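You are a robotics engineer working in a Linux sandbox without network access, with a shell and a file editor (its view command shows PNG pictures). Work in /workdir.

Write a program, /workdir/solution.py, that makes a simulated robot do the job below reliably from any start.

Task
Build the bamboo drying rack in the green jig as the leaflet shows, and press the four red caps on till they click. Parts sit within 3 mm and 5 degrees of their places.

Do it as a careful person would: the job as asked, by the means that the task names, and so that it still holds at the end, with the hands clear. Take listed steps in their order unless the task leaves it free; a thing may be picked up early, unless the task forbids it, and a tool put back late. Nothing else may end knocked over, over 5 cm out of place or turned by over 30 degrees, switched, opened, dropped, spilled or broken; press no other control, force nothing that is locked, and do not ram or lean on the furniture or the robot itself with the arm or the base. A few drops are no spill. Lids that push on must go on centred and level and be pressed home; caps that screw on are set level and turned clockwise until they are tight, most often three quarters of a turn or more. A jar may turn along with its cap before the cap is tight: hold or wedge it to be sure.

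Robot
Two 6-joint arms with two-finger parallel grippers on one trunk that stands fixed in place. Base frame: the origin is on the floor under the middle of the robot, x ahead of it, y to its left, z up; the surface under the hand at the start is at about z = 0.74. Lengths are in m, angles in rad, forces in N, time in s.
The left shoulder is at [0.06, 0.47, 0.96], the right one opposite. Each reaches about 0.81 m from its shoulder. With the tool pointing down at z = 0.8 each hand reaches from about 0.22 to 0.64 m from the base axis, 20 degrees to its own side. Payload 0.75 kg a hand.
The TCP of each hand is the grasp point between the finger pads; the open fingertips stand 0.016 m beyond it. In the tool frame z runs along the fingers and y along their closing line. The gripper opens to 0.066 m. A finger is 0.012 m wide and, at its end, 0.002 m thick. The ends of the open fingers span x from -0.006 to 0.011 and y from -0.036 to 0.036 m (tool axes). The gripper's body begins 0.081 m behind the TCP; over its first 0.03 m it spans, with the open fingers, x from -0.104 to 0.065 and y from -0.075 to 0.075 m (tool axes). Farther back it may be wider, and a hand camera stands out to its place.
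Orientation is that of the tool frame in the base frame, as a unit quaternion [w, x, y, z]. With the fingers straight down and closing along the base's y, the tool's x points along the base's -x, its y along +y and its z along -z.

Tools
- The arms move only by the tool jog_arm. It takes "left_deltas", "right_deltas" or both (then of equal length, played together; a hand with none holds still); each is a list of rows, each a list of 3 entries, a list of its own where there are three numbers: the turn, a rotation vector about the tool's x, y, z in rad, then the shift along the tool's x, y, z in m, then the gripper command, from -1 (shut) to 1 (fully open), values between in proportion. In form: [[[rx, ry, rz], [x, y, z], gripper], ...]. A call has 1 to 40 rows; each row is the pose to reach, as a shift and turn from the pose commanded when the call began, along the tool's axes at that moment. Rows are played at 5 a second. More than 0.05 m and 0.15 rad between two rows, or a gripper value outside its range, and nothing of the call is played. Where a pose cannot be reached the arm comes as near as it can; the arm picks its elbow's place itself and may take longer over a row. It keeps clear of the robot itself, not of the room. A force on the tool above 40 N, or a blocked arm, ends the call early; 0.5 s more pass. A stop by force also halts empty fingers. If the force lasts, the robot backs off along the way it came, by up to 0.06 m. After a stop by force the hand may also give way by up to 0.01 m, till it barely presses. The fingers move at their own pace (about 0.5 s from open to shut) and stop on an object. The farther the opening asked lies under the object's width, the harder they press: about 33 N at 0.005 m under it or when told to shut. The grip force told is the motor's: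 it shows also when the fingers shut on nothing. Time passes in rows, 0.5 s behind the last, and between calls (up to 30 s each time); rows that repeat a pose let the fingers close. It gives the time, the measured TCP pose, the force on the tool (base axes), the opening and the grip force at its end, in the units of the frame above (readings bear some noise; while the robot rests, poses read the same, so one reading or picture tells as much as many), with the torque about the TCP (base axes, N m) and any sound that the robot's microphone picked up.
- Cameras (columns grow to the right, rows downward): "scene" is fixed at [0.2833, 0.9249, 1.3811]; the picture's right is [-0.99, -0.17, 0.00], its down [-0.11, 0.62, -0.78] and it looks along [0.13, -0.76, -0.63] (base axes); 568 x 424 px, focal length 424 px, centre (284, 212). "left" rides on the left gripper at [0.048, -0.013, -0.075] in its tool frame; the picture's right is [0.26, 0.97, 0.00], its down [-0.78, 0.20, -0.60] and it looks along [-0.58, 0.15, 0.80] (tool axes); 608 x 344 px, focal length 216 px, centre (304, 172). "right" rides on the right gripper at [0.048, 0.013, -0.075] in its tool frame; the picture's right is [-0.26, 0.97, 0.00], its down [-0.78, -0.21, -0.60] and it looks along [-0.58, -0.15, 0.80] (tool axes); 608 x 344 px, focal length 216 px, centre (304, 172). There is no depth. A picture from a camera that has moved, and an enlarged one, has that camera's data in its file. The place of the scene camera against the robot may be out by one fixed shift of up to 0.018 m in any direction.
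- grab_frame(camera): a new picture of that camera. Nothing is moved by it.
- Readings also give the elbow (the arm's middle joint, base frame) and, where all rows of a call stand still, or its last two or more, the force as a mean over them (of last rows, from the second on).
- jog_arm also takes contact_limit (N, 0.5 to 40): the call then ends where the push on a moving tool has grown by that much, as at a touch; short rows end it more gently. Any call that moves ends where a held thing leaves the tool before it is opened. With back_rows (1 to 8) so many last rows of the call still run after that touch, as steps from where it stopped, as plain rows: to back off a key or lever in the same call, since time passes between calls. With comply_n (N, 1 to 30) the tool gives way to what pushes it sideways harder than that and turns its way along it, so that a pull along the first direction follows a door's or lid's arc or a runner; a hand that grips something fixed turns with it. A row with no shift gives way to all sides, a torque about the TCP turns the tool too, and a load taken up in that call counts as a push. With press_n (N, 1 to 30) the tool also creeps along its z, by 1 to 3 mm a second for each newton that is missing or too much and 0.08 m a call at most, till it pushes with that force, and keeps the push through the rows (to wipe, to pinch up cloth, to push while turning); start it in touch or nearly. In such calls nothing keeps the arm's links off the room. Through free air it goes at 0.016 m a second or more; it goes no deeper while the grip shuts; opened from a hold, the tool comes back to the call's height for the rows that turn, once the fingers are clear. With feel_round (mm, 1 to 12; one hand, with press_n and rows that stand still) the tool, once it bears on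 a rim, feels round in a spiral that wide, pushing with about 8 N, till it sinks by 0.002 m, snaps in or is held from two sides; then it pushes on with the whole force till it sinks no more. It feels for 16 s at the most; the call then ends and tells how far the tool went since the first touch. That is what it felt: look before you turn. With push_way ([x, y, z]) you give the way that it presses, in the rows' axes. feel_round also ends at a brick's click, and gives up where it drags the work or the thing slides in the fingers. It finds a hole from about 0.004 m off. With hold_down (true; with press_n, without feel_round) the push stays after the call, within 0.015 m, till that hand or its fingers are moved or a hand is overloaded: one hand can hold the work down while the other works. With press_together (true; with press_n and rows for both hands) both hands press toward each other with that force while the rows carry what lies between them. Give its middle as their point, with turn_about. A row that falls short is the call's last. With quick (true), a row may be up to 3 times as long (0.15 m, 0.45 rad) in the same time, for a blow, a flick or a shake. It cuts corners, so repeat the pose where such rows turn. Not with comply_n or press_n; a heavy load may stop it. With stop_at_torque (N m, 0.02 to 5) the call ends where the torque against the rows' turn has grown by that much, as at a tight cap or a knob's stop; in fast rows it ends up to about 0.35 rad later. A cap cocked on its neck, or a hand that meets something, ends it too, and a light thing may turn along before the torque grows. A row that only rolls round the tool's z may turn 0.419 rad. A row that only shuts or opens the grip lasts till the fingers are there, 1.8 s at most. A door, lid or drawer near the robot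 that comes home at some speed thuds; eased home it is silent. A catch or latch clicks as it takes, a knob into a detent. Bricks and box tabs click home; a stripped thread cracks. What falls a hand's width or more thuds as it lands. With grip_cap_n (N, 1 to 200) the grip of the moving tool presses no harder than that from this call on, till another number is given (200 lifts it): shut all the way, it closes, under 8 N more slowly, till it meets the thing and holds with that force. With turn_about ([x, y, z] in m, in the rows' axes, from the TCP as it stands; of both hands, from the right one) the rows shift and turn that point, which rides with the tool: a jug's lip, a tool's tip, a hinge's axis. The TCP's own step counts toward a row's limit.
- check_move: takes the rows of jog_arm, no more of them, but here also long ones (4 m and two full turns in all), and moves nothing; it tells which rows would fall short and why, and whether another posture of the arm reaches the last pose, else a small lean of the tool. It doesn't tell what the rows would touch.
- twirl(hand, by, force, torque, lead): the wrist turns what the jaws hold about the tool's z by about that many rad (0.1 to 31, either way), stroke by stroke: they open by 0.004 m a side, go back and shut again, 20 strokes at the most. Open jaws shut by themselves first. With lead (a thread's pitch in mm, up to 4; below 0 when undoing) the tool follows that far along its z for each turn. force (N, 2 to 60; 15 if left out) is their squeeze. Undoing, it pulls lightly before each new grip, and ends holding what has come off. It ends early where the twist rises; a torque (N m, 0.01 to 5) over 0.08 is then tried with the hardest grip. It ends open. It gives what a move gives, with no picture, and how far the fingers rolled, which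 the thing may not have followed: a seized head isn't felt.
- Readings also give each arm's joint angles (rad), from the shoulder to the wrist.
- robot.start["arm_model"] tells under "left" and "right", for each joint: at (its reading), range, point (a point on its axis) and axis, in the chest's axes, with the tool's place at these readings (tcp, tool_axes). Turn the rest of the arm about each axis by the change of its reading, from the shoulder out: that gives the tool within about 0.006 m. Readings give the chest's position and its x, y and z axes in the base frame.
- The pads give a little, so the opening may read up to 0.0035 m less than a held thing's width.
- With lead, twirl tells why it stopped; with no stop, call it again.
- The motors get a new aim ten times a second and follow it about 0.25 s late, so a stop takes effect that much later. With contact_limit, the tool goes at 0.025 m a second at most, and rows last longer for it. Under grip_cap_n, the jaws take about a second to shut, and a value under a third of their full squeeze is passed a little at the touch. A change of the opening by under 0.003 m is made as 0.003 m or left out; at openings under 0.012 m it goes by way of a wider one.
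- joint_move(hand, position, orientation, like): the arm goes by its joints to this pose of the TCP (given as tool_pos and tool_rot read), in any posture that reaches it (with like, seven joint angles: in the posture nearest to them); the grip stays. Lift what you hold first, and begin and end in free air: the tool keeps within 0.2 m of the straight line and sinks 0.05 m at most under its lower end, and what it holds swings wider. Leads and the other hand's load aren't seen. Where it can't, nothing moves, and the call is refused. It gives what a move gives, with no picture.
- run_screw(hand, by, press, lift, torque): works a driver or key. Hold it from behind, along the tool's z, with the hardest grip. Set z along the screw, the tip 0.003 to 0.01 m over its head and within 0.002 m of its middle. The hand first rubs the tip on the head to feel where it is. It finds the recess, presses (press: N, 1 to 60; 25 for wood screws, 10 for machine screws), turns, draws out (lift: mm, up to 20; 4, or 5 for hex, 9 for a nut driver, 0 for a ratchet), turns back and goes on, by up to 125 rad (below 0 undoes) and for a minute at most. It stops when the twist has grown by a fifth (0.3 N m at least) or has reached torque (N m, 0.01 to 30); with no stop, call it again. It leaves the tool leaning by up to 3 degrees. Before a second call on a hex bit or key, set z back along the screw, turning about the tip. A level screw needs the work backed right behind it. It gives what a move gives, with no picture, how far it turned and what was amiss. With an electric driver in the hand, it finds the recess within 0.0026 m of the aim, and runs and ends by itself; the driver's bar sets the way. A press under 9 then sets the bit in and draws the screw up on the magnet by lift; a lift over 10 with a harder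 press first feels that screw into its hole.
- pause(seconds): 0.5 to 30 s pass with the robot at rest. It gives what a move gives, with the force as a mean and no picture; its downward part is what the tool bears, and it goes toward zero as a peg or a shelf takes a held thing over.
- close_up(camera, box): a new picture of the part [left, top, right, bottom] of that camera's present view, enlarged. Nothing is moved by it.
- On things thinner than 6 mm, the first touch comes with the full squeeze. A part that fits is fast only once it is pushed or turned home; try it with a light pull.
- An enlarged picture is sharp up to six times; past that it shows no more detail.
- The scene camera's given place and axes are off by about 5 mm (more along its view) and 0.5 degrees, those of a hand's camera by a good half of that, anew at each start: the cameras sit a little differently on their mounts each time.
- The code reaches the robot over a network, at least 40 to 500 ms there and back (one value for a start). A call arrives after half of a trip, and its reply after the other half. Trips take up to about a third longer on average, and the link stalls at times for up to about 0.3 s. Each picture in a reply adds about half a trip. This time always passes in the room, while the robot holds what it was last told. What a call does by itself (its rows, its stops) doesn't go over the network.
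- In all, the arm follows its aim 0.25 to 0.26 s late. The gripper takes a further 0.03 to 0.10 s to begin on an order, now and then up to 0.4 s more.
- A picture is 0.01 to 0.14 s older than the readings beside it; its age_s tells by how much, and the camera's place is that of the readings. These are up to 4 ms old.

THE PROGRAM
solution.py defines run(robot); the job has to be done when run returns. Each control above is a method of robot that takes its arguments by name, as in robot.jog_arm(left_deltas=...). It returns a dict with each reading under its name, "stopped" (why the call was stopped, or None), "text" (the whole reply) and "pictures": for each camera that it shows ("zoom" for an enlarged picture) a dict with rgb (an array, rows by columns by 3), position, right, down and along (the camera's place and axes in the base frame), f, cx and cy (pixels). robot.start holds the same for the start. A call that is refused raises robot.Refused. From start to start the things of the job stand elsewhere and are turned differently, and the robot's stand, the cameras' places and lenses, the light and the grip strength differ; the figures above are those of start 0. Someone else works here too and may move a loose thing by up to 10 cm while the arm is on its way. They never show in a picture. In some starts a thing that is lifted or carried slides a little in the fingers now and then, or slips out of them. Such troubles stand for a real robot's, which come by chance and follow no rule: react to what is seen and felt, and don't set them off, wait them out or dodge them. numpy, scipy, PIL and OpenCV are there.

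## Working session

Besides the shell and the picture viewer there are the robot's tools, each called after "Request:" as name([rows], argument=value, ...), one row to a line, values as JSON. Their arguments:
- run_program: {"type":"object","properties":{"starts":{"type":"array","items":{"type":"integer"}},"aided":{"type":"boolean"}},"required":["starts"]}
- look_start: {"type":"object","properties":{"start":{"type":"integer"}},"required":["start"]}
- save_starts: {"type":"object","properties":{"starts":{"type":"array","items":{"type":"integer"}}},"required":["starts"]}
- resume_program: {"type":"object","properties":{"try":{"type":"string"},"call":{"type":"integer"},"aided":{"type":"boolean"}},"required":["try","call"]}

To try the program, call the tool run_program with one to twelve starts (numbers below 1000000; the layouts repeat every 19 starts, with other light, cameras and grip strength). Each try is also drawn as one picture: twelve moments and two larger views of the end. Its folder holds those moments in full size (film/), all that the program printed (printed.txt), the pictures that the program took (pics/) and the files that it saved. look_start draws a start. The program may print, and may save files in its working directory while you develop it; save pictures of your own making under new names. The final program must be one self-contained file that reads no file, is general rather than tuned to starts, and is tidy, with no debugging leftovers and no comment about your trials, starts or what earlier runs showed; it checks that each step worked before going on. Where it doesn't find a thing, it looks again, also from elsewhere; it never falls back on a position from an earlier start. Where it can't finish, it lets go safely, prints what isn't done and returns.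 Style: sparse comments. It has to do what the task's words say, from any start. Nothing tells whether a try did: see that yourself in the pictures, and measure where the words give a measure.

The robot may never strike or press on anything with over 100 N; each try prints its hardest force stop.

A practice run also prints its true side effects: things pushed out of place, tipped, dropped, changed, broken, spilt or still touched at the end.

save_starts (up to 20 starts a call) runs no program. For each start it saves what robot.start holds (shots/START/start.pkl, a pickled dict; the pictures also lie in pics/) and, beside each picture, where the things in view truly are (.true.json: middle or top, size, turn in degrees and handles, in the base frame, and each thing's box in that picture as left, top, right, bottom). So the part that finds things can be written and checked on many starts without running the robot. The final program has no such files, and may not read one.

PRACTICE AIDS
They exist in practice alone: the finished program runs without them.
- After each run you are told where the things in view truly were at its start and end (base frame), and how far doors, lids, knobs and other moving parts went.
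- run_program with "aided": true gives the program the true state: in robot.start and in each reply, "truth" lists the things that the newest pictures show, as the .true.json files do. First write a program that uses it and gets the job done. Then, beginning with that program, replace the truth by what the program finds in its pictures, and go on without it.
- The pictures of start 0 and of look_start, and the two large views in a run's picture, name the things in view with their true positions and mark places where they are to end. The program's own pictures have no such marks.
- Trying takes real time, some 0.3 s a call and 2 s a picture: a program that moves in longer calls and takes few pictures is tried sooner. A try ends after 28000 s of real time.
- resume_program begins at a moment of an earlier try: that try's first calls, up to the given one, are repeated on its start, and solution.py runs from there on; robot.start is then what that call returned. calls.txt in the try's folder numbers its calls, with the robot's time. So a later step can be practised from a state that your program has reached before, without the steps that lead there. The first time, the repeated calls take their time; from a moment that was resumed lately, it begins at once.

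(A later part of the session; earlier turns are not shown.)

Request:
run_program(starts=[6012,6013,6014,6015,6016,6017,6018,6019,6020,6021,6022,6023])

```text
start 6012: the program ran to its end; ended at 1354 s after 949 calls; force stops 0; side effects: none; picture: runs/073_start6012/film.png
truly, at the start (base frame, m): dowelled foot middle [0.629, 0.348, 0.767], turned 4.0 degrees; notched rail middle [0.469, 0.52, 0.748], turned 6.0 degrees; green cover strip middle [0.433, 0.648, 0.756], turned 1.0 degrees; dowelled foot middle [0.578, 0.003, 0.767], turned 28.0 degrees; notched rail middle [0.46, 0.574, 0.748], turned 0.0 degrees; green cover strip middle [0.469, 0.726, 0.75], turned 0.0 degrees; bamboo slat middle [0.405, 0.108, 0.756], turned 0.0 degrees; bamboo slat middle [0.405, 0.054, 0.756], turned 0.0 degrees; bamboo slat middle [0.405, 0.0, 0.756], turned 0.0 degrees; bamboo slat middle [0.391, -0.055, 0.756], turned 7.0 degrees; bamboo slat middle [0.405, -0.108, 0.756], turned 0.0 degrees; dowel cap middle [0.404, 0.146, 0.749], turned 91.0 degrees; dowel cap middle [0.323, -0.163, 0.749], turned 75.0 degrees; dowel cap middle [0.548, -0.171, 0.749], turned 88.0 degrees; red cracker pack middle [0.36, -0.225, 0.75], turned -2.0 degrees; yellow cracker pack middle [0.36, -0.315, 0.75], turned 2.0 degrees
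truly, at the end (base frame, m): dowelled foot middle [0.409, 0.193, 0.779], turned 90.0 degrees; notched rail middle [0.484, 0.315, 0.778], turned -90.0 degrees; green cover strip middle [0.485, 0.315, 0.79], turned -90.0 degrees; dowelled foot middle [0.409, 0.437, 0.779], turned 90.0 degrees; notched rail middle [0.335, 0.315, 0.778], turned -90.0 degrees; green cover strip middle [0.335, 0.315, 0.79], turned -90.0 degrees; bamboo slat middle [0.41, 0.399, 0.782], turned 0.0 degrees; bamboo slat middle [0.409, 0.357, 0.782], turned 0.0 degrees; bamboo slat middle [0.409, 0.316, 0.782], turned 0.0 degrees; bamboo slat middle [0.409, 0.274, 0.782], turned 0.0 degrees; bamboo slat middle [0.409, 0.232, 0.782], turned 0.0 degrees; dowel cap middle [0.484, 0.437, 0.803], turned 173.0 degrees; dowel cap middle [0.334, 0.437, 0.803], turned 71.0 degrees; dowel cap middle [0.484, 0.193, 0.803], turned 70.0 degrees; dowel cap middle [0.334, 0.193, 0.803], turned 69.0 degrees; red cracker pack middle [0.36, -0.225, 0.75], turned -2.0 degrees
truly, parts that move: noodle cracker box right front ear turns from 90 (shut) to 0 (open) degrees: -0 at the start, -0 to -0 on the way, -0 at the end; noodle cracker box front wall turns from 90 (shut) to 0 (open) degrees: -0 at the start, -0 to -0 on the way, -0 at the end; noodle cracker box wall top turns from 90 (shut) to 0 (open) degrees: -0 at the start, -0 to -0 on the way, -0 at the end; noodle cracker box inner wall turns from 90 (shut) to 0 (open) degrees: -0 at the start, -0 to -0 on the way, -0 at the end
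The rack is built.

start 6013: the program ran to its end; ended at 1789 s after 1197 calls; force stops 0; side effects: none; picture: runs/073_start6013/film.png
truly, at the start (base frame, m): dowelled foot middle [0.618, 0.14, 0.767], turned 21.0 degrees; notched rail middle [0.494, 0.33, 0.748], turned -1.0 degrees; green cover strip middle [0.435, 0.437, 0.756], turned 0.0 degrees; dowelled foot middle [0.618, -0.098, 0.767], turned 18.0 degrees; notched rail middle [0.453, 0.39, 0.748], turned 3.0 degrees; green cover strip middle [0.436, 0.485, 0.756], turned 4.0 degrees; bamboo slat middle [0.385, -0.09, 0.756], turned -1.0 degrees; bamboo slat middle [0.408, -0.146, 0.756], turned 1.0 degrees; bamboo slat middle [0.408, -0.201, 0.756], turned 1.0 degrees; bamboo slat middle [0.403, -0.254, 0.756], turned 4.0 degrees; bamboo slat middle [0.463, -0.307, 0.756], turned 4.0 degrees; dowel cap middle [0.666, -0.322, 0.749], turned -45.0 degrees; dowel cap middle [0.543, 0.113, 0.749], turned 81.0 degrees; dowel cap middle [0.544, -0.225, 0.749], turned 40.0 degrees; dowel cap middle [0.626, -0.261, 0.749], turned 19.0 degrees; noodle cracker box right side middle [0.325, -0.778, 0.741], turned to 0.0 degrees (shut 90.0, open 0.0)
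truly, at the end (base frame, m): dowelled foot middle [0.409, -0.006, 0.779], turned 90.0 degrees; notched rail middle [0.335, 0.117, 0.778], turned -90.0 degrees; green cover strip middle [0.335, 0.116, 0.79], turned -90.0 degrees; dowelled foot middle [0.41, 0.238, 0.779], turned 90.0 degrees; notched rail middle [0.485, 0.117, 0.778], turned -90.0 degrees; green cover strip middle [0.485, 0.116, 0.79], turned -90.0 degrees; bamboo slat middle [0.41, 0.201, 0.782], turned 0.0 degrees; bamboo slat middle [0.41, 0.158, 0.782], turned 0.0 degrees; bamboo slat middle [0.409, 0.116, 0.782], turned 0.0 degrees; bamboo slat middle [0.41, 0.075, 0.782], turned 180.0 degrees; bamboo slat middle [0.41, 0.033, 0.782], turned 180.0 degrees; dowel cap middle [0.334, -0.006, 0.803], turned 10.0 degrees; dowel cap middle [0.485, 0.238, 0.803], turned 59.0 degrees; dowel cap middle [0.335, 0.238, 0.803], turned 99.0 degrees; dowel cap middle [0.484, -0.006, 0.803], turned 42.0 degrees; noodle cracker box right side middle [0.325, -0.778, 0.741], turned to 0.0 degrees (shut 90.0, open 0.0)
truly, parts that move: noodle cracker box right side turns from 90 (shut) to 0 (open) degrees: 0 at the start, 0 to 0 on the way, 0 at the end; noodle cracker box right front ear turns from 90 (shut) to 0 (open) degrees: -0 at the start, -0 to -0 on the way, -0 at the end
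Trouble: a cap has been moved.
The rack is built.

start 6014: the program ran to its end; ended at 2049 s after 1155 calls; force stops 0; side effects: none; picture: runs/073_start6014/film.png
truly, at the start (base frame, m): dowelled foot middle [0.449, 0.424, 0.767], turned 99.0 degrees; notched rail middle [0.412, 0.361, 0.748], turned 1.0 degrees; green cover strip middle [0.466, 0.493, 0.756], turned 4.0 degrees; dowelled foot middle [0.564, -0.044, 0.767], turned -8.0 degrees; notched rail middle [0.638, 0.348, 0.748], turned 89.0 degrees; green cover strip middle [0.412, 0.581, 0.751], turned 8.0 degrees; bamboo slat middle [0.422, -0.057, 0.756], turned 0.0 degrees; bamboo slat middle [0.405, -0.096, 0.756], turned 0.0 degrees; bamboo slat middle [0.388, -0.153, 0.756], turned 2.0 degrees; bamboo slat middle [0.41, -0.205, 0.756], turned -5.0 degrees; bamboo slat middle [0.417, -0.298, 0.751], turned -7.0 degrees; dowel cap middle [0.382, -0.015, 0.749], turned 179.0 degrees; dowel cap middle [0.57, -0.191, 0.749], turned -26.0 degrees; dowel cap middle [0.619, -0.12, 0.749], turned -156.0 degrees; dowel cap middle [0.627, -0.227, 0.749], turned -23.0 degrees; red cracker pack middle [0.36, -0.375, 0.75], turned -2.0 degrees
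truly, at the end (base frame, m): dowelled foot middle [0.41, 0.044, 0.779], turned 90.0 degrees; notched rail middle [0.485, 0.166, 0.778], turned -90.0 degrees; green cover strip middle [0.485, 0.166, 0.79], turned -90.0 degrees; dowelled foot middle [0.409, 0.288, 0.779], turned 90.0 degrees; notched rail middle [0.335, 0.166, 0.778], turned 90.0 degrees; green cover strip middle [0.335, 0.166, 0.79], turned -90.0 degrees; bamboo slat middle [0.409, 0.249, 0.782], turned 0.0 degrees; bamboo slat middle [0.41, 0.207, 0.782], turned 0.0 degrees; bamboo slat middle [0.41, 0.165, 0.782], turned 0.0 degrees; bamboo slat middle [0.409, 0.124, 0.782], turned 0.0 degrees; bamboo slat middle [0.41, 0.082, 0.782], turned 0.0 degrees; dowel cap middle [0.484, 0.288, 0.803], turned -145.0 degrees; dowel cap middle [0.485, 0.044, 0.803], turned 19.0 degrees; dowel cap middle [0.334, 0.288, 0.803], turned -65.0 degrees; dowel cap middle [0.335, 0.044, 0.803], turned 7.0 degrees; red cracker pack middle [0.36, -0.375, 0.75], turned -2.0 degrees
Trouble: a slat has been moved.
The rack is built.

start 6015: the program ran to its end; ended at 1504 s after 1047 calls; force stops 0; side effects: none; picture: runs/073_start6015/film.png
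truly, at the start (base frame, m): dowelled foot middle [0.633, 0.24, 0.767], turned -175.0 degrees; notched rail middle [0.41, 0.32, 0.748], turned -3.0 degrees; green cover strip middle [0.435, 0.437, 0.756], turned 0.0 degrees; dowelled foot middle [0.563, 0.126, 0.767], turned 180.0 degrees; notched rail middle [0.41, 0.38, 0.748], turned -5.0 degrees; green cover strip middle [0.436, 0.491, 0.756], turned 4.0 degrees; bamboo slat middle [0.405, -0.092, 0.756], turned 0.0 degrees; bamboo slat middle [0.386, -0.149, 0.756], turned 5.0 degrees; bamboo slat middle [0.405, -0.2, 0.756], turned 0.0 degrees; bamboo slat middle [0.402, -0.266, 0.756], turned 0.0 degrees; bamboo slat middle [0.38, -0.312, 0.756], turned 2.0 degrees; dowel cap middle [0.628, -0.124, 0.749], turned -136.0 degrees; dowel cap middle [0.47, -0.05, 0.749], turned -128.0 degrees; dowel cap middle [0.583, -0.199, 0.749], turned -103.0 degrees; dowel cap middle [0.597, -0.263, 0.749], turned 68.0 degrees; red cracker pack middle [0.36, -0.425, 0.75], turned -2.0 degrees
truly, at the end (base frame, m): dowelled foot middle [0.41, 0.237, 0.779], turned 90.0 degrees; notched rail middle [0.335, 0.115, 0.778], turned -90.0 degrees; green cover strip middle [0.335, 0.114, 0.79], turned -90.0 degrees; dowelled foot middle [0.409, -0.008, 0.779], turned -90.0 degrees; notched rail middle [0.485, 0.114, 0.778], turned -90.0 degrees; green cover strip middle [0.485, 0.114, 0.79], turned -90.0 degrees; bamboo slat middle [0.41, 0.198, 0.782], turned 0.0 degrees; bamboo slat middle [0.409, 0.156, 0.782], turned 0.0 degrees; bamboo slat middle [0.409, 0.114, 0.782], turned 0.0 degrees; bamboo slat middle [0.409, 0.073, 0.782], turned 180.0 degrees; bamboo slat middle [0.409, 0.03, 0.782], turned 0.0 degrees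; dowel cap middle [0.335, 0.237, 0.803], turned -60.0 degrees; dowel cap middle [0.485, 0.236, 0.803], turned -139.0 degrees; dowel cap middle [0.484, -0.008, 0.803], turned -61.0 degrees; dowel cap middle [0.334, -0.008, 0.803], turned 105.0 degrees; red cracker pack middle [0.36, -0.425, 0.75], turned -2.0 degrees
The rack is built.

start 6016: the program ran to its end; ended at 2079 s after 1230 calls; force stops 0; side effects: none; picture: runs/073_start6016/film.png
truly, at the start (base frame, m): dowelled foot middle [0.567, 0.186, 0.767], turned -3.0 degrees; notched rail middle [0.417, 0.329, 0.748], turned 0.0 degrees; green cover strip middle [0.467, 0.434, 0.756], turned 4.0 degrees; dowelled foot middle [0.637, 0.26, 0.767], turned -174.0 degrees; notched rail middle [0.415, 0.371, 0.748], turned 0.0 degrees; green cover strip middle [0.435, 0.493, 0.756], turned 0.0 degrees; bamboo slat middle [0.418, -0.073, 0.756], turned 1.0 degrees; bamboo slat middle [0.463, -0.132, 0.756], turned -3.0 degrees; bamboo slat middle [0.398, -0.191, 0.756], turned -8.0 degrees; bamboo slat middle [0.408, -0.251, 0.756], turned -2.0 degrees; bamboo slat middle [0.424, -0.297, 0.756], turned -2.0 degrees; dowel cap middle [0.599, -0.032, 0.749], turned 80.0 degrees; dowel cap middle [0.593, -0.14, 0.749], turned -95.0 degrees; dowel cap middle [0.556, -0.301, 0.749], turned 124.0 degrees; dowel cap middle [0.564, -0.344, 0.749], turned 44.0 degrees; red cracker pack middle [0.36, -0.425, 0.75], turned -2.0 degrees
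truly, at the end (base frame, m): dowelled foot middle [0.409, -0.008, 0.779], turned 90.0 degrees; notched rail middle [0.334, 0.114, 0.778], turned -90.0 degrees; green cover strip middle [0.334, 0.114, 0.79], turned -90.0 degrees; dowelled foot middle [0.409, 0.237, 0.779], turned -90.0 degrees; notched rail middle [0.484, 0.114, 0.778], turned -90.0 degrees; green cover strip middle [0.484, 0.114, 0.79], turned -90.0 degrees; bamboo slat middle [0.411, 0.198, 0.782], turned 0.0 degrees; bamboo slat middle [0.41, 0.156, 0.782], turned 0.0 degrees; bamboo slat middle [0.411, 0.114, 0.782], turned 0.0 degrees; bamboo slat middle [0.409, 0.073, 0.782], turned 180.0 degrees; bamboo slat middle [0.41, 0.03, 0.782], turned 0.0 degrees; dowel cap middle [0.484, 0.237, 0.803], turned 177.0 degrees; dowel cap middle [0.334, 0.237, 0.803], turned -37.0 degrees; dowel cap middle [0.334, -0.008, 0.803], turned 95.0 degrees; dowel cap middle [0.484, -0.008, 0.803], turned 80.0 degrees; red cracker pack middle [0.36, -0.425, 0.75], turned -2.0 degrees
Trouble: a cover did not go in.
The rack is built.

start 6017: the program ran to its end; ended at 1996 s after 1250 calls; force stops 0; side effects: none; picture: runs/073_start6017/film.png
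truly, at the start (base frame, m): dowelled foot middle [0.612, 0.151, 0.767], turned -29.0 degrees; notched rail middle [0.414, 0.362, 0.748], turned 4.0 degrees; green cover strip middle [0.436, 0.493, 0.756], turned -1.0 degrees; dowelled foot middle [0.462, -0.304, 0.767], turned 87.0 degrees; notched rail middle [0.405, 0.424, 0.748], turned -2.0 degrees; green cover strip middle [0.507, 0.557, 0.756], turned -8.0 degrees; bamboo slat middle [0.391, -0.036, 0.756], turned -5.0 degrees; bamboo slat middle [0.405, -0.096, 0.756], turned 0.0 degrees; bamboo slat middle [0.42, -0.159, 0.756], turned -2.0 degrees; bamboo slat middle [0.48, -0.204, 0.755], turned 1.0 degrees; bamboo slat middle [0.405, -0.258, 0.756], turned 0.0 degrees; dowel cap middle [0.563, -0.009, 0.749], turned 87.0 degrees; dowel cap middle [0.543, -0.07, 0.749], turned 52.0 degrees; dowel cap middle [0.639, -0.272, 0.749], turned 92.0 degrees; dowel cap middle [0.553, -0.156, 0.749], turned 175.0 degrees; red cracker pack middle [0.36, -0.375, 0.75], turned -2.0 degrees
truly, at the end (base frame, m): dowelled foot middle [0.409, 0.042, 0.779], turned 90.0 degrees; notched rail middle [0.335, 0.164, 0.778], turned -90.0 degrees; green cover strip middle [0.485, 0.164, 0.79], turned -90.0 degrees; dowelled foot middle [0.409, 0.286, 0.779], turned 90.0 degrees; notched rail middle [0.484, 0.164, 0.778], turned -90.0 degrees; green cover strip middle [0.335, 0.164, 0.79], turned -90.0 degrees; bamboo slat middle [0.41, 0.248, 0.782], turned 0.0 degrees; bamboo slat middle [0.409, 0.206, 0.782], turned 180.0 degrees; bamboo slat middle [0.41, 0.164, 0.782], turned 0.0 degrees; bamboo slat middle [0.409, 0.122, 0.782], turned 0.0 degrees; bamboo slat middle [0.41, 0.08, 0.782], turned 180.0 degrees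; dowel cap middle [0.484, 0.286, 0.803], turned 149.0 degrees; dowel cap middle [0.334, 0.286, 0.803], turned 95.0 degrees; dowel cap middle [0.334, 0.042, 0.803], turned 128.0 degrees; dowel cap middle [0.484, 0.042, 0.803], turned -142.0 degrees; red cracker pack middle [0.36, -0.375, 0.75], turned -2.0 degrees
Trouble: the left arm stopped.
Trouble: the left arm stopped.
The rack is built.

start 6018: the program ran to its end; ended at 2333 s after 1457 calls; force stops 3, the hardest at 57 N; side effects: none; picture: runs/073_start6018/film.png
truly, at the start (base frame, m): dowelled foot middle [0.601, 0.177, 0.767], turned 8.0 degrees; notched rail middle [0.426, 0.308, 0.748], turned -1.0 degrees; green cover strip middle [0.435, 0.441, 0.756], turned 5.0 degrees; dowelled foot middle [0.596, -0.067, 0.767], turned -1.0 degrees; notched rail middle [0.509, 0.367, 0.748], turned -175.0 degrees; green cover strip middle [0.435, 0.493, 0.756], turned 0.0 degrees; bamboo slat middle [0.405, -0.092, 0.756], turned 0.0 degrees; bamboo slat middle [0.432, -0.154, 0.756], turned -1.0 degrees; bamboo slat middle [0.515, -0.204, 0.753], turned -2.0 degrees; bamboo slat middle [0.383, -0.251, 0.756], turned 2.0 degrees; bamboo slat middle [0.368, -0.34, 0.75], turned 0.0 degrees; dowel cap middle [0.745, -0.265, 0.749], turned 154.0 degrees; dowel cap middle [0.675, -0.294, 0.749], turned -38.0 degrees; dowel cap middle [0.546, 0.017, 0.749], turned -129.0 degrees; dowel cap middle [0.584, -0.247, 0.749], turned -62.0 degrees; red cracker pack middle [0.36, -0.425, 0.75], turned -2.0 degrees
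truly, at the end (base frame, m): dowelled foot middle [0.409, -0.008, 0.779], turned 90.0 degrees; notched rail middle [0.334, 0.114, 0.778], turned -90.0 degrees; green cover strip middle [0.335, 0.114, 0.79], turned -90.0 degrees; dowelled foot middle [0.409, 0.237, 0.779], turned -90.0 degrees; notched rail middle [0.484, 0.114, 0.778], turned 90.0 degrees; green cover strip middle [0.485, 0.114, 0.79], turned -90.0 degrees; bamboo slat middle [0.408, 0.198, 0.782], turned 0.0 degrees; bamboo slat middle [0.408, 0.156, 0.782], turned 0.0 degrees; bamboo slat middle [0.409, 0.114, 0.782], turned 0.0 degrees; bamboo slat middle [0.408, 0.072, 0.782], turned -180.0 degrees; bamboo slat middle [0.409, 0.031, 0.782], turned 0.0 degrees; dowel cap middle [0.334, -0.008, 0.803], turned 131.0 degrees; dowel cap middle [0.484, -0.008, 0.803], turned -7.0 degrees; dowel cap middle [0.484, 0.237, 0.803], turned -124.0 degrees; dowel cap middle [0.334, 0.237, 0.803], turned -11.0 degrees; red cracker pack middle [0.36, -0.425, 0.75], turned -2.0 degrees
Trouble: the right arm stopped.
Trouble: the right arm stopped.
Trouble: the right arm stopped.
Trouble: a foot has been moved.
Trouble: a foot has been moved.
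The rack is built.

start 6019: the program ran to its end; ended at 1675 s after 1102 calls; force stops 0; side effects: none; picture: runs/073_start6019/film.png
truly, at the start (base frame, m): dowelled foot middle [0.602, 0.366, 0.767], turned 162.0 degrees; notched rail middle [0.441, 0.52, 0.748], turned 6.0 degrees; green cover strip middle [0.436, 0.642, 0.756], turned -3.0 degrees; dowelled foot middle [0.607, 0.035, 0.767], turned -5.0 degrees; notched rail middle [0.458, 0.588, 0.748], turned 1.0 degrees; green cover strip middle [0.44, 0.727, 0.75], turned 0.0 degrees; bamboo slat middle [0.398, 0.113, 0.756], turned -5.0 degrees; bamboo slat middle [0.415, 0.051, 0.756], turned 0.0 degrees; bamboo slat middle [0.413, 0.003, 0.756], turned 2.0 degrees; bamboo slat middle [0.408, -0.064, 0.756], turned 2.0 degrees; bamboo slat middle [0.379, -0.125, 0.756], turned -6.0 degrees; dowel cap middle [0.557, 0.132, 0.749], turned 35.0 degrees; dowel cap middle [0.513, -0.167, 0.749], turned 14.0 degrees; dowel cap middle [0.707, 0.145, 0.749], turned 84.0 degrees; dowel cap middle [0.546, 0.054, 0.749], turned -53.0 degrees; red cracker pack middle [0.36, -0.225, 0.75], turned -2.0 degrees
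truly, at the end (base frame, m): dowelled foot middle [0.41, 0.193, 0.782], turned 90.0 degrees; notched rail middle [0.485, 0.314, 0.779], turned -90.0 degrees; green cover strip middle [0.484, 0.314, 0.791], turned -90.0 degrees; dowelled foot middle [0.409, 0.437, 0.78], turned -90.0 degrees; notched rail middle [0.335, 0.315, 0.781], turned -90.0 degrees; green cover strip middle [0.335, 0.315, 0.794], turned -90.0 degrees; bamboo slat middle [0.409, 0.398, 0.783], turned 0.0 degrees; bamboo slat middle [0.41, 0.357, 0.784], turned 0.0 degrees; bamboo slat middle [0.41, 0.315, 0.784], turned 0.0 degrees; bamboo slat middle [0.41, 0.272, 0.784], turned 0.0 degrees; bamboo slat middle [0.409, 0.231, 0.785], turned 0.0 degrees; dowel cap middle [0.485, 0.437, 0.804], turned 70.0 degrees; dowel cap middle [0.335, 0.193, 0.809], turned 112.0 degrees; dowel cap middle [0.485, 0.193, 0.804], turned 40.0 degrees; dowel cap middle [0.335, 0.437, 0.805], turned 30.0 degrees; red cracker pack middle [0.36, -0.225, 0.75], turned -2.0 degrees
truly, parts that move: noodle cracker box right front ear turns from 90 (shut) to 0 (open) degrees: -0 at the start, -0 to -0 on the way, -0 at the end
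Trouble: jog_arm was refused (row 1 steps farther than a row can; nothing moved).
Stopped: a slat is out of place under the covers.
Not in place: slat, slat.

start 6020: the program ran to its end; ended at 1737 s after 1254 calls; force stops 0; side effects: none; picture: runs/073_start6020/film.png
truly, at the start (base frame, m): dowelled foot middle [0.566, 0.323, 0.767], turned -168.0 degrees; notched rail middle [0.364, 0.387, 0.748], turned 0.0 degrees; green cover strip middle [0.388, 0.486, 0.756], turned 0.0 degrees; dowelled foot middle [0.542, -0.035, 0.767], turned 2.0 degrees; notched rail middle [0.34, 0.439, 0.748], turned 3.0 degrees; green cover strip middle [0.475, 0.547, 0.756], turned 2.0 degrees; bamboo slat middle [0.374, -0.036, 0.756], turned -6.0 degrees; bamboo slat middle [0.357, -0.087, 0.756], turned 0.0 degrees; bamboo slat middle [0.371, -0.145, 0.756], turned 1.0 degrees; bamboo slat middle [0.346, -0.19, 0.756], turned -2.0 degrees; bamboo slat middle [0.352, -0.275, 0.756], turned -11.0 degrees; dowel cap middle [0.62, -0.026, 0.749], turned 119.0 degrees; dowel cap middle [0.616, -0.156, 0.749], turned -24.0 degrees; dowel cap middle [0.503, -0.185, 0.749], turned 160.0 degrees; dowel cap middle [0.554, -0.211, 0.749], turned -102.0 degrees; red cracker pack middle [0.31, -0.375, 0.75], turned -2.0 degrees
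truly, at the end (base frame, m): dowelled foot middle [0.359, 0.042, 0.779], turned -90.0 degrees; notched rail middle [0.285, 0.164, 0.778], turned -90.0 degrees; green cover strip middle [0.435, 0.164, 0.79], turned -90.0 degrees; dowelled foot middle [0.361, 0.286, 0.779], turned 90.0 degrees; notched rail middle [0.435, 0.164, 0.778], turned -90.0 degrees; green cover strip middle [0.285, 0.164, 0.79], turned -90.0 degrees; bamboo slat middle [0.36, 0.248, 0.782], turned 0.0 degrees; bamboo slat middle [0.36, 0.206, 0.782], turned 0.0 degrees; bamboo slat middle [0.36, 0.164, 0.782], turned 0.0 degrees; bamboo slat middle [0.36, 0.122, 0.782], turned 0.0 degrees; bamboo slat middle [0.359, 0.08, 0.782], turned 0.0 degrees; dowel cap middle [0.436, 0.286, 0.803], turned -96.0 degrees; dowel cap middle [0.284, 0.042, 0.803], turned 19.0 degrees; dowel cap middle [0.286, 0.286, 0.803], turned -173.0 degrees; dowel cap middle [0.434, 0.042, 0.803], turned -91.0 degrees; red cracker pack middle [0.31, -0.375, 0.75], turned -2.0 degrees
Trouble: a cover has been moved.
Trouble: the fingers did not get round a cover.
Trouble: the fingers did not get round a cover.
The rack is built.

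start 6021: the program ran to its end; ended at 1812 s after 1133 calls; force stops 0; side effects: none; picture: runs/073_start6021/film.png
truly, at the start (base frame, m): dowelled foot middle [0.618, 0.421, 0.767], turned -4.0 degrees; notched rail middle [0.439, 0.5, 0.748], turned -2.0 degrees; green cover strip middle [0.436, 0.643, 0.756], turned 1.0 degrees; dowelled foot middle [0.626, 0.146, 0.767], turned 1.0 degrees; notched rail middle [0.461, 0.576, 0.748], turned -6.0 degrees; green cover strip middle [0.468, 0.703, 0.756], turned 0.0 degrees; bamboo slat middle [0.405, 0.116, 0.756], turned 8.0 degrees; bamboo slat middle [0.414, 0.053, 0.756], turned -6.0 degrees; bamboo slat middle [0.463, -0.003, 0.756], turned 2.0 degrees; bamboo slat middle [0.397, -0.061, 0.756], turned -4.0 degrees; bamboo slat middle [0.385, -0.12, 0.756], turned -1.0 degrees; dowel cap middle [0.535, -0.161, 0.749], turned 58.0 degrees; dowel cap middle [0.596, -0.185, 0.749], turned 82.0 degrees; dowel cap middle [0.596, -0.032, 0.749], turned -26.0 degrees; dowel cap middle [0.554, 0.166, 0.749], turned 157.0 degrees; red cracker pack middle [0.36, -0.225, 0.75], turned -2.0 degrees
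truly, at the end (base frame, m): dowelled foot middle [0.411, 0.193, 0.779], turned 90.0 degrees; notched rail middle [0.485, 0.315, 0.778], turned -90.0 degrees; green cover strip middle [0.484, 0.315, 0.79], turned -90.0 degrees; dowelled foot middle [0.409, 0.437, 0.779], turned -90.0 degrees; notched rail middle [0.336, 0.315, 0.778], turned -90.0 degrees; green cover strip middle [0.335, 0.314, 0.79], turned -90.0 degrees; bamboo slat middle [0.41, 0.399, 0.782], turned 0.0 degrees; bamboo slat middle [0.41, 0.357, 0.782], turned 0.0 degrees; bamboo slat middle [0.411, 0.314, 0.782], turned 0.0 degrees; bamboo slat middle [0.41, 0.273, 0.782], turned 0.0 degrees; bamboo slat middle [0.411, 0.231, 0.782], turned 0.0 degrees; dowel cap middle [0.486, 0.193, 0.803], turned 103.0 degrees; dowel cap middle [0.336, 0.193, 0.803], turned 80.0 degrees; dowel cap middle [0.334, 0.436, 0.803], turned 78.0 degrees; dowel cap middle [0.484, 0.437, 0.803], turned -176.0 degrees; red cracker pack middle [0.36, -0.225, 0.75], turned -2.0 degrees
truly, parts that move: noodle cracker box right front ear turns from 90 (shut) to 0 (open) degrees: -0 at the start, -0 to -0 on the way, -0 at the end; noodle cracker box front wall turns from 90 (shut) to 0 (open) degrees: -0 at the start, -0 to -0 on the way, -0 at the end
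Trouble: the left arm stopped.
The rack is built.

start 6022: the program ran to its end; ended at 2463 s after 1393 calls; force stops 0; side effects: none; picture: runs/073_start6022/film.png
truly, at the start (base frame, m): dowelled foot middle [0.679, 0.225, 0.767], turned -9.0 degrees; notched rail middle [0.456, 0.362, 0.748], turned -5.0 degrees; green cover strip middle [0.483, 0.47, 0.756], turned -4.0 degrees; dowelled foot middle [0.609, -0.056, 0.767], turned -4.0 degrees; notched rail middle [0.48, 0.417, 0.748], turned -1.0 degrees; green cover strip middle [0.511, 0.584, 0.744], turned -6.0 degrees; bamboo slat middle [0.439, -0.039, 0.756], turned -6.0 degrees; bamboo slat middle [0.441, -0.092, 0.756], turned 2.0 degrees; bamboo slat middle [0.449, -0.15, 0.756], turned 2.0 degrees; bamboo slat middle [0.479, -0.203, 0.756], turned 0.0 degrees; bamboo slat middle [0.469, -0.267, 0.756], turned 1.0 degrees; dowel cap middle [0.653, 0.089, 0.749], turned 77.0 degrees; dowel cap middle [0.63, -0.321, 0.749], turned -67.0 degrees; dowel cap middle [0.639, -0.372, 0.749], turned -104.0 degrees; dowel cap middle [0.716, -0.19, 0.749], turned -35.0 degrees; red cracker pack middle [0.41, -0.375, 0.75], turned -2.0 degrees
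truly, at the end (base frame, m): dowelled foot middle [0.46, 0.287, 0.779], turned 90.0 degrees; notched rail middle [0.385, 0.164, 0.778], turned -90.0 degrees; green cover strip middle [0.535, 0.164, 0.79], turned -90.0 degrees; dowelled foot middle [0.459, 0.042, 0.779], turned 90.0 degrees; notched rail middle [0.534, 0.164, 0.778], turned -90.0 degrees; green cover strip middle [0.385, 0.164, 0.79], turned -90.0 degrees; bamboo slat middle [0.458, 0.248, 0.782], turned 0.0 degrees; bamboo slat middle [0.459, 0.207, 0.782], turned 0.0 degrees; bamboo slat middle [0.459, 0.165, 0.782], turned 0.0 degrees; bamboo slat middle [0.458, 0.122, 0.782], turned 0.0 degrees; bamboo slat middle [0.458, 0.081, 0.782], turned 0.0 degrees; dowel cap middle [0.535, 0.287, 0.803], turned 70.0 degrees; dowel cap middle [0.534, 0.042, 0.803], turned 3.0 degrees; dowel cap middle [0.384, 0.042, 0.803], turned -54.0 degrees; dowel cap middle [0.385, 0.287, 0.803], turned 68.0 degrees; red cracker pack middle [0.41, -0.375, 0.75], turned -2.0 degrees
Trouble: the left arm stopped.
The rack is built.

start 6023: the program ran to its end; ended at 1706 s after 1057 calls; force stops 0; side effects: none; picture: runs/073_start6023/film.png
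truly, at the start (base frame, m): dowelled foot middle [0.515, 0.218, 0.767], turned 1.0 degrees; notched rail middle [0.383, 0.369, 0.748], turned -5.0 degrees; green cover strip middle [0.389, 0.441, 0.744], turned 4.0 degrees; dowelled foot middle [0.513, -0.012, 0.767], turned 2.0 degrees; notched rail middle [0.581, 0.332, 0.748], turned -97.0 degrees; green cover strip middle [0.388, 0.553, 0.756], turned -5.0 degrees; bamboo slat middle [0.373, -0.027, 0.756], turned 3.0 degrees; bamboo slat middle [0.378, -0.089, 0.756], turned -2.0 degrees; bamboo slat middle [0.359, -0.16, 0.756], turned 3.0 degrees; bamboo slat middle [0.367, -0.209, 0.756], turned 1.0 degrees; bamboo slat middle [0.355, -0.275, 0.756], turned -5.0 degrees; dowel cap middle [0.587, 0.136, 0.749], turned 10.0 degrees; dowel cap middle [0.504, -0.227, 0.749], turned -56.0 degrees; dowel cap middle [0.589, -0.096, 0.749], turned -69.0 degrees; dowel cap middle [0.606, -0.239, 0.749], turned -107.0 degrees; red cracker pack middle [0.31, -0.375, 0.75], turned -2.0 degrees
truly, at the end (base frame, m): dowelled foot middle [0.36, 0.043, 0.779], turned 90.0 degrees; notched rail middle [0.434, 0.165, 0.778], turned -90.0 degrees; green cover strip middle [0.435, 0.165, 0.79], turned -90.0 degrees; dowelled foot middle [0.359, 0.288, 0.779], turned -90.0 degrees; notched rail middle [0.285, 0.165, 0.778], turned -90.0 degrees; green cover strip middle [0.285, 0.165, 0.79], turned -90.0 degrees; bamboo slat middle [0.359, 0.249, 0.782], turned 0.0 degrees; bamboo slat middle [0.359, 0.207, 0.782], turned 0.0 degrees; bamboo slat middle [0.36, 0.165, 0.782], turned 0.0 degrees; bamboo slat middle [0.36, 0.123, 0.782], turned 0.0 degrees; bamboo slat middle [0.36, 0.082, 0.782], turned 0.0 degrees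; dowel cap middle [0.434, 0.288, 0.803], turned 2.0 degrees; dowel cap middle [0.285, 0.043, 0.803], turned -66.0 degrees; dowel cap middle [0.284, 0.288, 0.803], turned -2.0 degrees; dowel cap middle [0.435, 0.043, 0.803], turned -55.0 degrees; red cracker pack middle [0.31, -0.375, 0.75], turned -2.0 degrees
truly, parts that move: noodle cracker box inner wall turns from 90 (shut) to 0 (open) degrees: -0 at the start, -0 to -0 on the way, -0 at the end
Trouble: a cap has been moved.
The rack is built.
```

```bash
cd /workdir; cat dev/src/b_arm.py; grep -n -i -v "jog_arm$\|close_up$\|grab_frame$" runs/073_start6019/calls.txt | head; tail -3 runs/073_start6019/calls.txt; ls runs/073_start6019/film
```

```text
# ---------------------------------------------------------------- arms

JOINTS = [0, 1, 3, 4, 5, 6]
OPEN = 0.066
STIFFNESS = np.array([43, 265, 227, 10, 37, 10])
FRICTION = np.array([0, 0.007, 0.007, 0, 0.002, 0])
# The range used of each joint (elbow up, wrist bent down), and the margins kept from its two ends.
USED = np.array([(-9, 9), (-9, 9), (0.15, 9), (-1.6, 1.6), (0.08, 9), (-9, 9)])
MARGINS = np.array([(0.1, 0.1), (0.1, 0.03), (0.15, 0.12), (0.15, 0.15), (0.14, 0.12), (0.1, 0.1)])
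# Joint offsets, sag per joint torque, camera mount: expected value and spread.
CAL_MEAN = np.r_[np.zeros(6), np.array([0.02, 0.02, 0.1, 0.15]) * DEG, np.zeros(6)]
CAL_SPREAD = np.r_[np.array([0.7, 0.7, 0.7, 2, 2.5, 5]) * DEG, np.array([0.04, 0.04, 0.2, 0.2]) * DEG,
                   [3 * MM] * 3, [0.35 * DEG] * 3]


class Arm:
    """One arm. Poses are true ones: the readings, corrected by the calibration."""

    def __init__(self, robot, hand):
        start = robot.start
        model = start["arm_model"][hand]
        chest = pose(np.array(start["chest axes"]).T, start["chest position"])
        self.robot, self.hand = robot, hand
        self.side = 1 if hand == "left" else -1
        self.q0 = np.array(model["at"])[JOINTS]
        self.limits = np.clip(np.array(model["range"])[JOINTS], USED[:, :1], USED[:, 1:])
        self.points = apply(chest, np.array(model["point"])[JOINTS])
        self.axes = unit(np.array(model["axis"])[JOINTS] @ chest[:3, :3].T)
        self.tool0 = pose(square(chest[:3, :3] @ np.array(model["tool_axes"]).T), apply(chest, model["tcp"]))
        self.shoulder = self.points[1]
        self.wrist = apply(inv(self.tool0), self.points[4])
        self.span = norm(self.points[2] - self.points[1]) + norm(self.points[4] - self.points[2])
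        self.mount = inv(self.tool0) @ camera_pose(start["pictures"][hand])
        self.cal = CAL_MEAN.copy()
        self.fingers = np.eye(4)
        self.opening = OPEN
        self.heard = ""
        self.tint = np.ones(3)
        self.trail = np.zeros(6)
        self.read(start)
        self.command = self.home = self.fk(self.q)

    def chain(self, q):
        T, points, axes = np.eye(4), [], []
        for point, axis, angle in zip(self.points, self.axes, q - self.q0):
            points.append(T[:3, :3] @ point + T[:3, 3])
            axes.append(T[:3, :3] @ axis)
            R = rot(axis * angle)
            T = T @ pose(R, point - R @ point)
        return T @ self.tool0, np.array(points), np.array(axes)

    def fk(self, q):
        return self.chain(q)[0]

    def linearise(self, q, goal):
        T, points, axes = self.chain(q)
        J = np.vstack([np.cross(axes, T[:3, 3] - points).T, axes.T])
        return J, np.r_[goal[:3, 3] - T[:3, 3], rotvec(goal[:3, :3] @ T[:3, :3].T)]

    def solve(self, goal, q):
        for _ in range(30):
            J, e = self.linearise(q, goal)
            if np.abs(e).max() < 1e-6:
                break
            step = np.linalg.solve(J.T @ J + 1e-6 * np.eye(6), J.T @ e)
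            q = q + step * min(1, 0.4 / np.abs(step).max())
        return q, np.abs(e).max() < 1e-4

    def stretch(self, T):
        return norm(apply(T, self.wrist) - self.shoulder)

    def effort(self, T):
        """How awkward the tool poses are; infinite where they, or the poses above them, are out of reach."""
        out = T[..., :3, :3] @ self.wrist + T[..., :3, 3] - self.shoulder
        level = norm(out[..., :2], axis=-1)
        stretch = np.hypot(level, np.maximum(np.abs(out[..., 2]), np.abs(out[..., 2] + 0.08)))
        aside = np.abs(wrap(np.arctan2(-T[..., 1, 0], -T[..., 0, 0]) - np.arctan2(out[..., 1], out[..., 0])))
        forearm = np.arctan2(out[..., 2], level) - np.arccos(np.minimum(norm(out, axis=-1) / self.span, 1))
        bent = (T[..., :2, 2] * out[..., :2]).sum(-1) / level * np.sin(forearm) - T[..., 2, 2] * np.cos(forearm)
        cost = (np.maximum(stretch - 0.53, 0) / 0.045) ** 2 + (aside / 2.2) ** 4 + np.maximum(0.3 - bent, 0) / 0.1
        return np.where((stretch < self.span - 0.013) & (level > 0.21) & (aside < 2.8) & (bent > 0.05), cost, np.inf)

    def posture(self, T, care=1.0):
        """Joint angles that keep that share of the margins, or None."""
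        T = T @ inv(self.fingers)
        if not 0.2 < self.stretch(T) < self.span - 0.004 - 0.004 * care:
            return None
        w, w0 = apply(T, self.wrist) - self.shoulder, self.points[4] - self.shoulder
        swing = wrap(np.arctan2(w[1], w[0]) - np.arctan2(w0[1], w0[0]))
        q = self.q0.copy()
        q[0] += swing * self.axes[0, 2]
        q[5] = wrap(q[5] + (heading(T) - heading(self.tool0) - swing) * np.sign(self.axes[5, 2]))
        q, found = self.solve(T, q)
        q[5] = wrap(q[5])
        room = ((q - self.cal[:6])[:, None] - self.limits) * [1, -1]
        return q if found and (room > care * MARGINS).all() else None

    def raised(self, T, height):
        """The pose above T at that height, or as near to it as the arm reaches."""
        out = unit((T[:3, 3] - self.shoulder) * [1, 1, 0])
        for aside in (0, -0.01, 0.01, -0.02, 0.02, -0.04, 0.04):
            above = shift(*out[:2] * aside, height - T[2, 3]) @ T
            if self.posture(above) is not None:
                return above
        return T

    def load(self, q):
        """Rough gravity torque on the four joints that sag."""
        T, points, axes = self.chain(q)
        torque = np.zeros(6)
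        for at, weight, last in (((points[1] + points[2]) / 2, 7.8, 2), ((points[2] + points[4]) / 2, 6.9, 3),
                                 ((points[4] + T[:3, 3]) / 2, 8.8, 6)):
            torque[:last] += (axes * np.cross(at - points, [0, 0, -weight])).sum(1)[:last]
        return torque[1:5]

    def bend(self, load, cal):
        return cal[:6] + np.r_[0, cal[6:10] * load, 0]

    def lens(self, cal=None):
        return inv(self.fingers) @ self.mount @ twist((self.cal if cal is None else cal)[10:])

    @property
    def tool(self):
        return self.fk(self.q + self.bend(self.load(self.q), self.cal)) @ self.fingers

    @property
    def lag(self):
        """How far the tool stands above its command."""
        return self.fk(self.q)[2, 3] - self.command[2, 3]

    def read(self, reply):
        h = self.hand
        q = np.array(reply[h + "_joint angles"])[JOINTS]
        J, e = self.linearise(q, pose(quat_matrix(reply[h + "_tool_rot"]), reply[h + "_tool_pos"]))
        w = np.repeat([1e-4, 7e-4], 3) ** -2
        self.q = q + np.linalg.solve(J.T @ (J * w[:, None]) + np.eye(6) / 8e-4 ** 2, J.T @ (w * e))
        self.gap = reply[h + "_finger_gap"]
        self.force = np.array(reply[h + "_wrist_force"])
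        self.heard += " ".join(line for line in reply["text"].splitlines() if line.startswith(("sound", "heard")))

    def call(self, control, **arguments):
        try:
            return getattr(self.robot, control)(**arguments)
        except self.robot.Refused as refusal:
            raise Trouble(f"{control} was refused ({refusal})") from refusal

    def play(self, path):
        """Plays motor poses as rows."""
        for i in range(0, len(path), 40):
            grip = float(np.clip(2 * self.opening / OPEN - 1, -1, 1))
            steps = [untwist(inv(self.command) @ T).round(7) for T in path[i:i + 40]]
            rows = [[s[3:].tolist(), s[:3].tolist(), grip] for s in steps]
            reply = self.call("jog_arm", **{self.hand + "_deltas": rows})
            self.read(reply)
            trace("jog", self, reply)
            self.command = self.command @ twist(steps[-1])
            astray = norm(rotvec(self.command[:3, :3].T @ self.fk(self.q)[:3, :3])) > 0.3
            if reply["stopped"] or astray or "out of reach" in reply["text"]:
                trace("short", self, reply, path)
                self.command = self.fk(self.q)
                raise Trouble(f"the {self.hand} arm stopped" if reply["stopped"] else "a pose is out of reach")
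        trace("played", self, reply, path)

    def motor_pose(self, T, force=(0, 0, 0)):
        """The pose to command so that the tool stands at T and pushes with that force."""
        q = self.posture(T, -0.3)
        if q is None:
            raise Trouble("a pose is out of reach")
        q = q - self.bend(self.load(q), self.cal) + force @ self.linearise(q, T)[0][:3] / STIFFNESS
        return self.fk(q), q

    def between(self, A, B, spin, n):
        """Poses on the way: the wrist swings round the shoulder while the tool keeps its tilt and height."""
        a, b = apply(A, self.wrist) - self.shoulder, apply(B, self.wrist) - self.shoulder
        swing = wrap(np.arctan2(b[1], b[0]) - np.arctan2(a[1], a[0]))
        rest = rotvec(rz(-spin) @ B[:3, :3] @ A[:3, :3].T)
        most = max(norm(a), norm(b), self.span - 0.015)
        path = []
        for t in np.arange(1, n + 1) / n:
            R = rz(t * spin) @ rot(t * rest) @ A[:3, :3]
            out = rz(t * swing) @ (a + t * (rz(-swing) @ b - a))
            out[2] = A[2, 3] + t * (B[2, 3] - A[2, 3]) + R[2] @ self.wrist - self.shoulder[2]
            out[:2] *= min(1, np.sqrt(most ** 2 - out[2] ** 2) / norm(out[:2]))
            path.append(pose(R, self.shoulder + out - R @ self.wrist))
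        return path

    def route(self, goals, pace):
        path, A, qa = [], self.command, self.q
        for goal in goals:
            B, qb = self.motor_pose(goal)
            spin = (qb - qa)[[0, 5]] @ np.sign(self.axes[[0, 5], 2])
            spin += wrap(heading(B) - heading(A) - spin)
            rough = [A] + self.between(A, B, spin, 12)
            steps = np.array([untwist(inv(S) @ T) for S, T in zip(rough, rough[1:])])
            rows = max(norm(steps[:, :3], axis=1).max() / pace, norm(steps[:, 3:], axis=1).max() / min(0.125, 5 * pace))
            path += self.between(A, B, spin, int(12 * rows) + 1)
            A, qa = B, qb
        return path

    def move(self, *goals, pace=0.03):
        path = self.route(goals, pace)
        self.play(path + path[-1:])

    def nudge(self, step, turn=(0, 0, 0), rows=1):
        self.play([moved(self.command, np.r_[step, turn] * t) for t in np.arange(1, rows + 1) / rows])

    def friction(self):
        return FRICTION + [0, 0.0007 * self.load(self.q)[0], 0, 0, 0, 0]

    def note_trail(self, before):
        """Learns, from a free step that began at these angles, how far the joints stand off their command."""
        step = self.q - before
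        trail = self.solve(self.command, self.q)[0] - self.q - np.sign(step) * self.friction()
        self.trail += 0.7 * (trail - self.trail) * ((np.abs(step) > 7e-4) | (FRICTION == 0))

    def take_up(self, way=(0, 0, 0)):
        """Sheds all load and takes up the joints' friction, so that the tool sets off straight along the way."""
        turns = np.linalg.solve(self.linearise(self.q, self.command)[0], np.r_[way, 0, 0, 0])
        self.glide(self.fk(self.q + self.trail + np.sign(turns) * self.friction()), (0.5, 1, 1))

    def glide(self, B, shares):
        self.play([self.command @ twist(untwist(inv(self.command) @ B) * t) for t in shares])

    def yielding(self, force):
        """The shift and turn of the command that make the tool push with that force."""
        J = self.linearise(self.q, self.command)[0]
        return J @ (force @ J[:3] / STIFFNESS)

    def set_fingers(self, opening):
        self.opening = opening
        self.play([self.command] * 3)

    def picture(self, box=None):
        if box is None:
            reply = self.call("grab_frame", camera=self.hand)
        else:
            reply = self.call("close_up", camera=self.hand, box=[int(v) for v in box])
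        return View(next(iter(reply["pictures"].values())), self)

1099 1668.1 s jog_arm
1100 1670.9 s jog_arm
1101 1674.8 s jog_arm
00_0s.png
01_52s.png
02_111s.png
03_160s.png
04_253s.png
05_388s.png
06_596s.png
07_778s.png
08_961s.png
09_1123s.png
10_1383s.png
11_1675s.png
```

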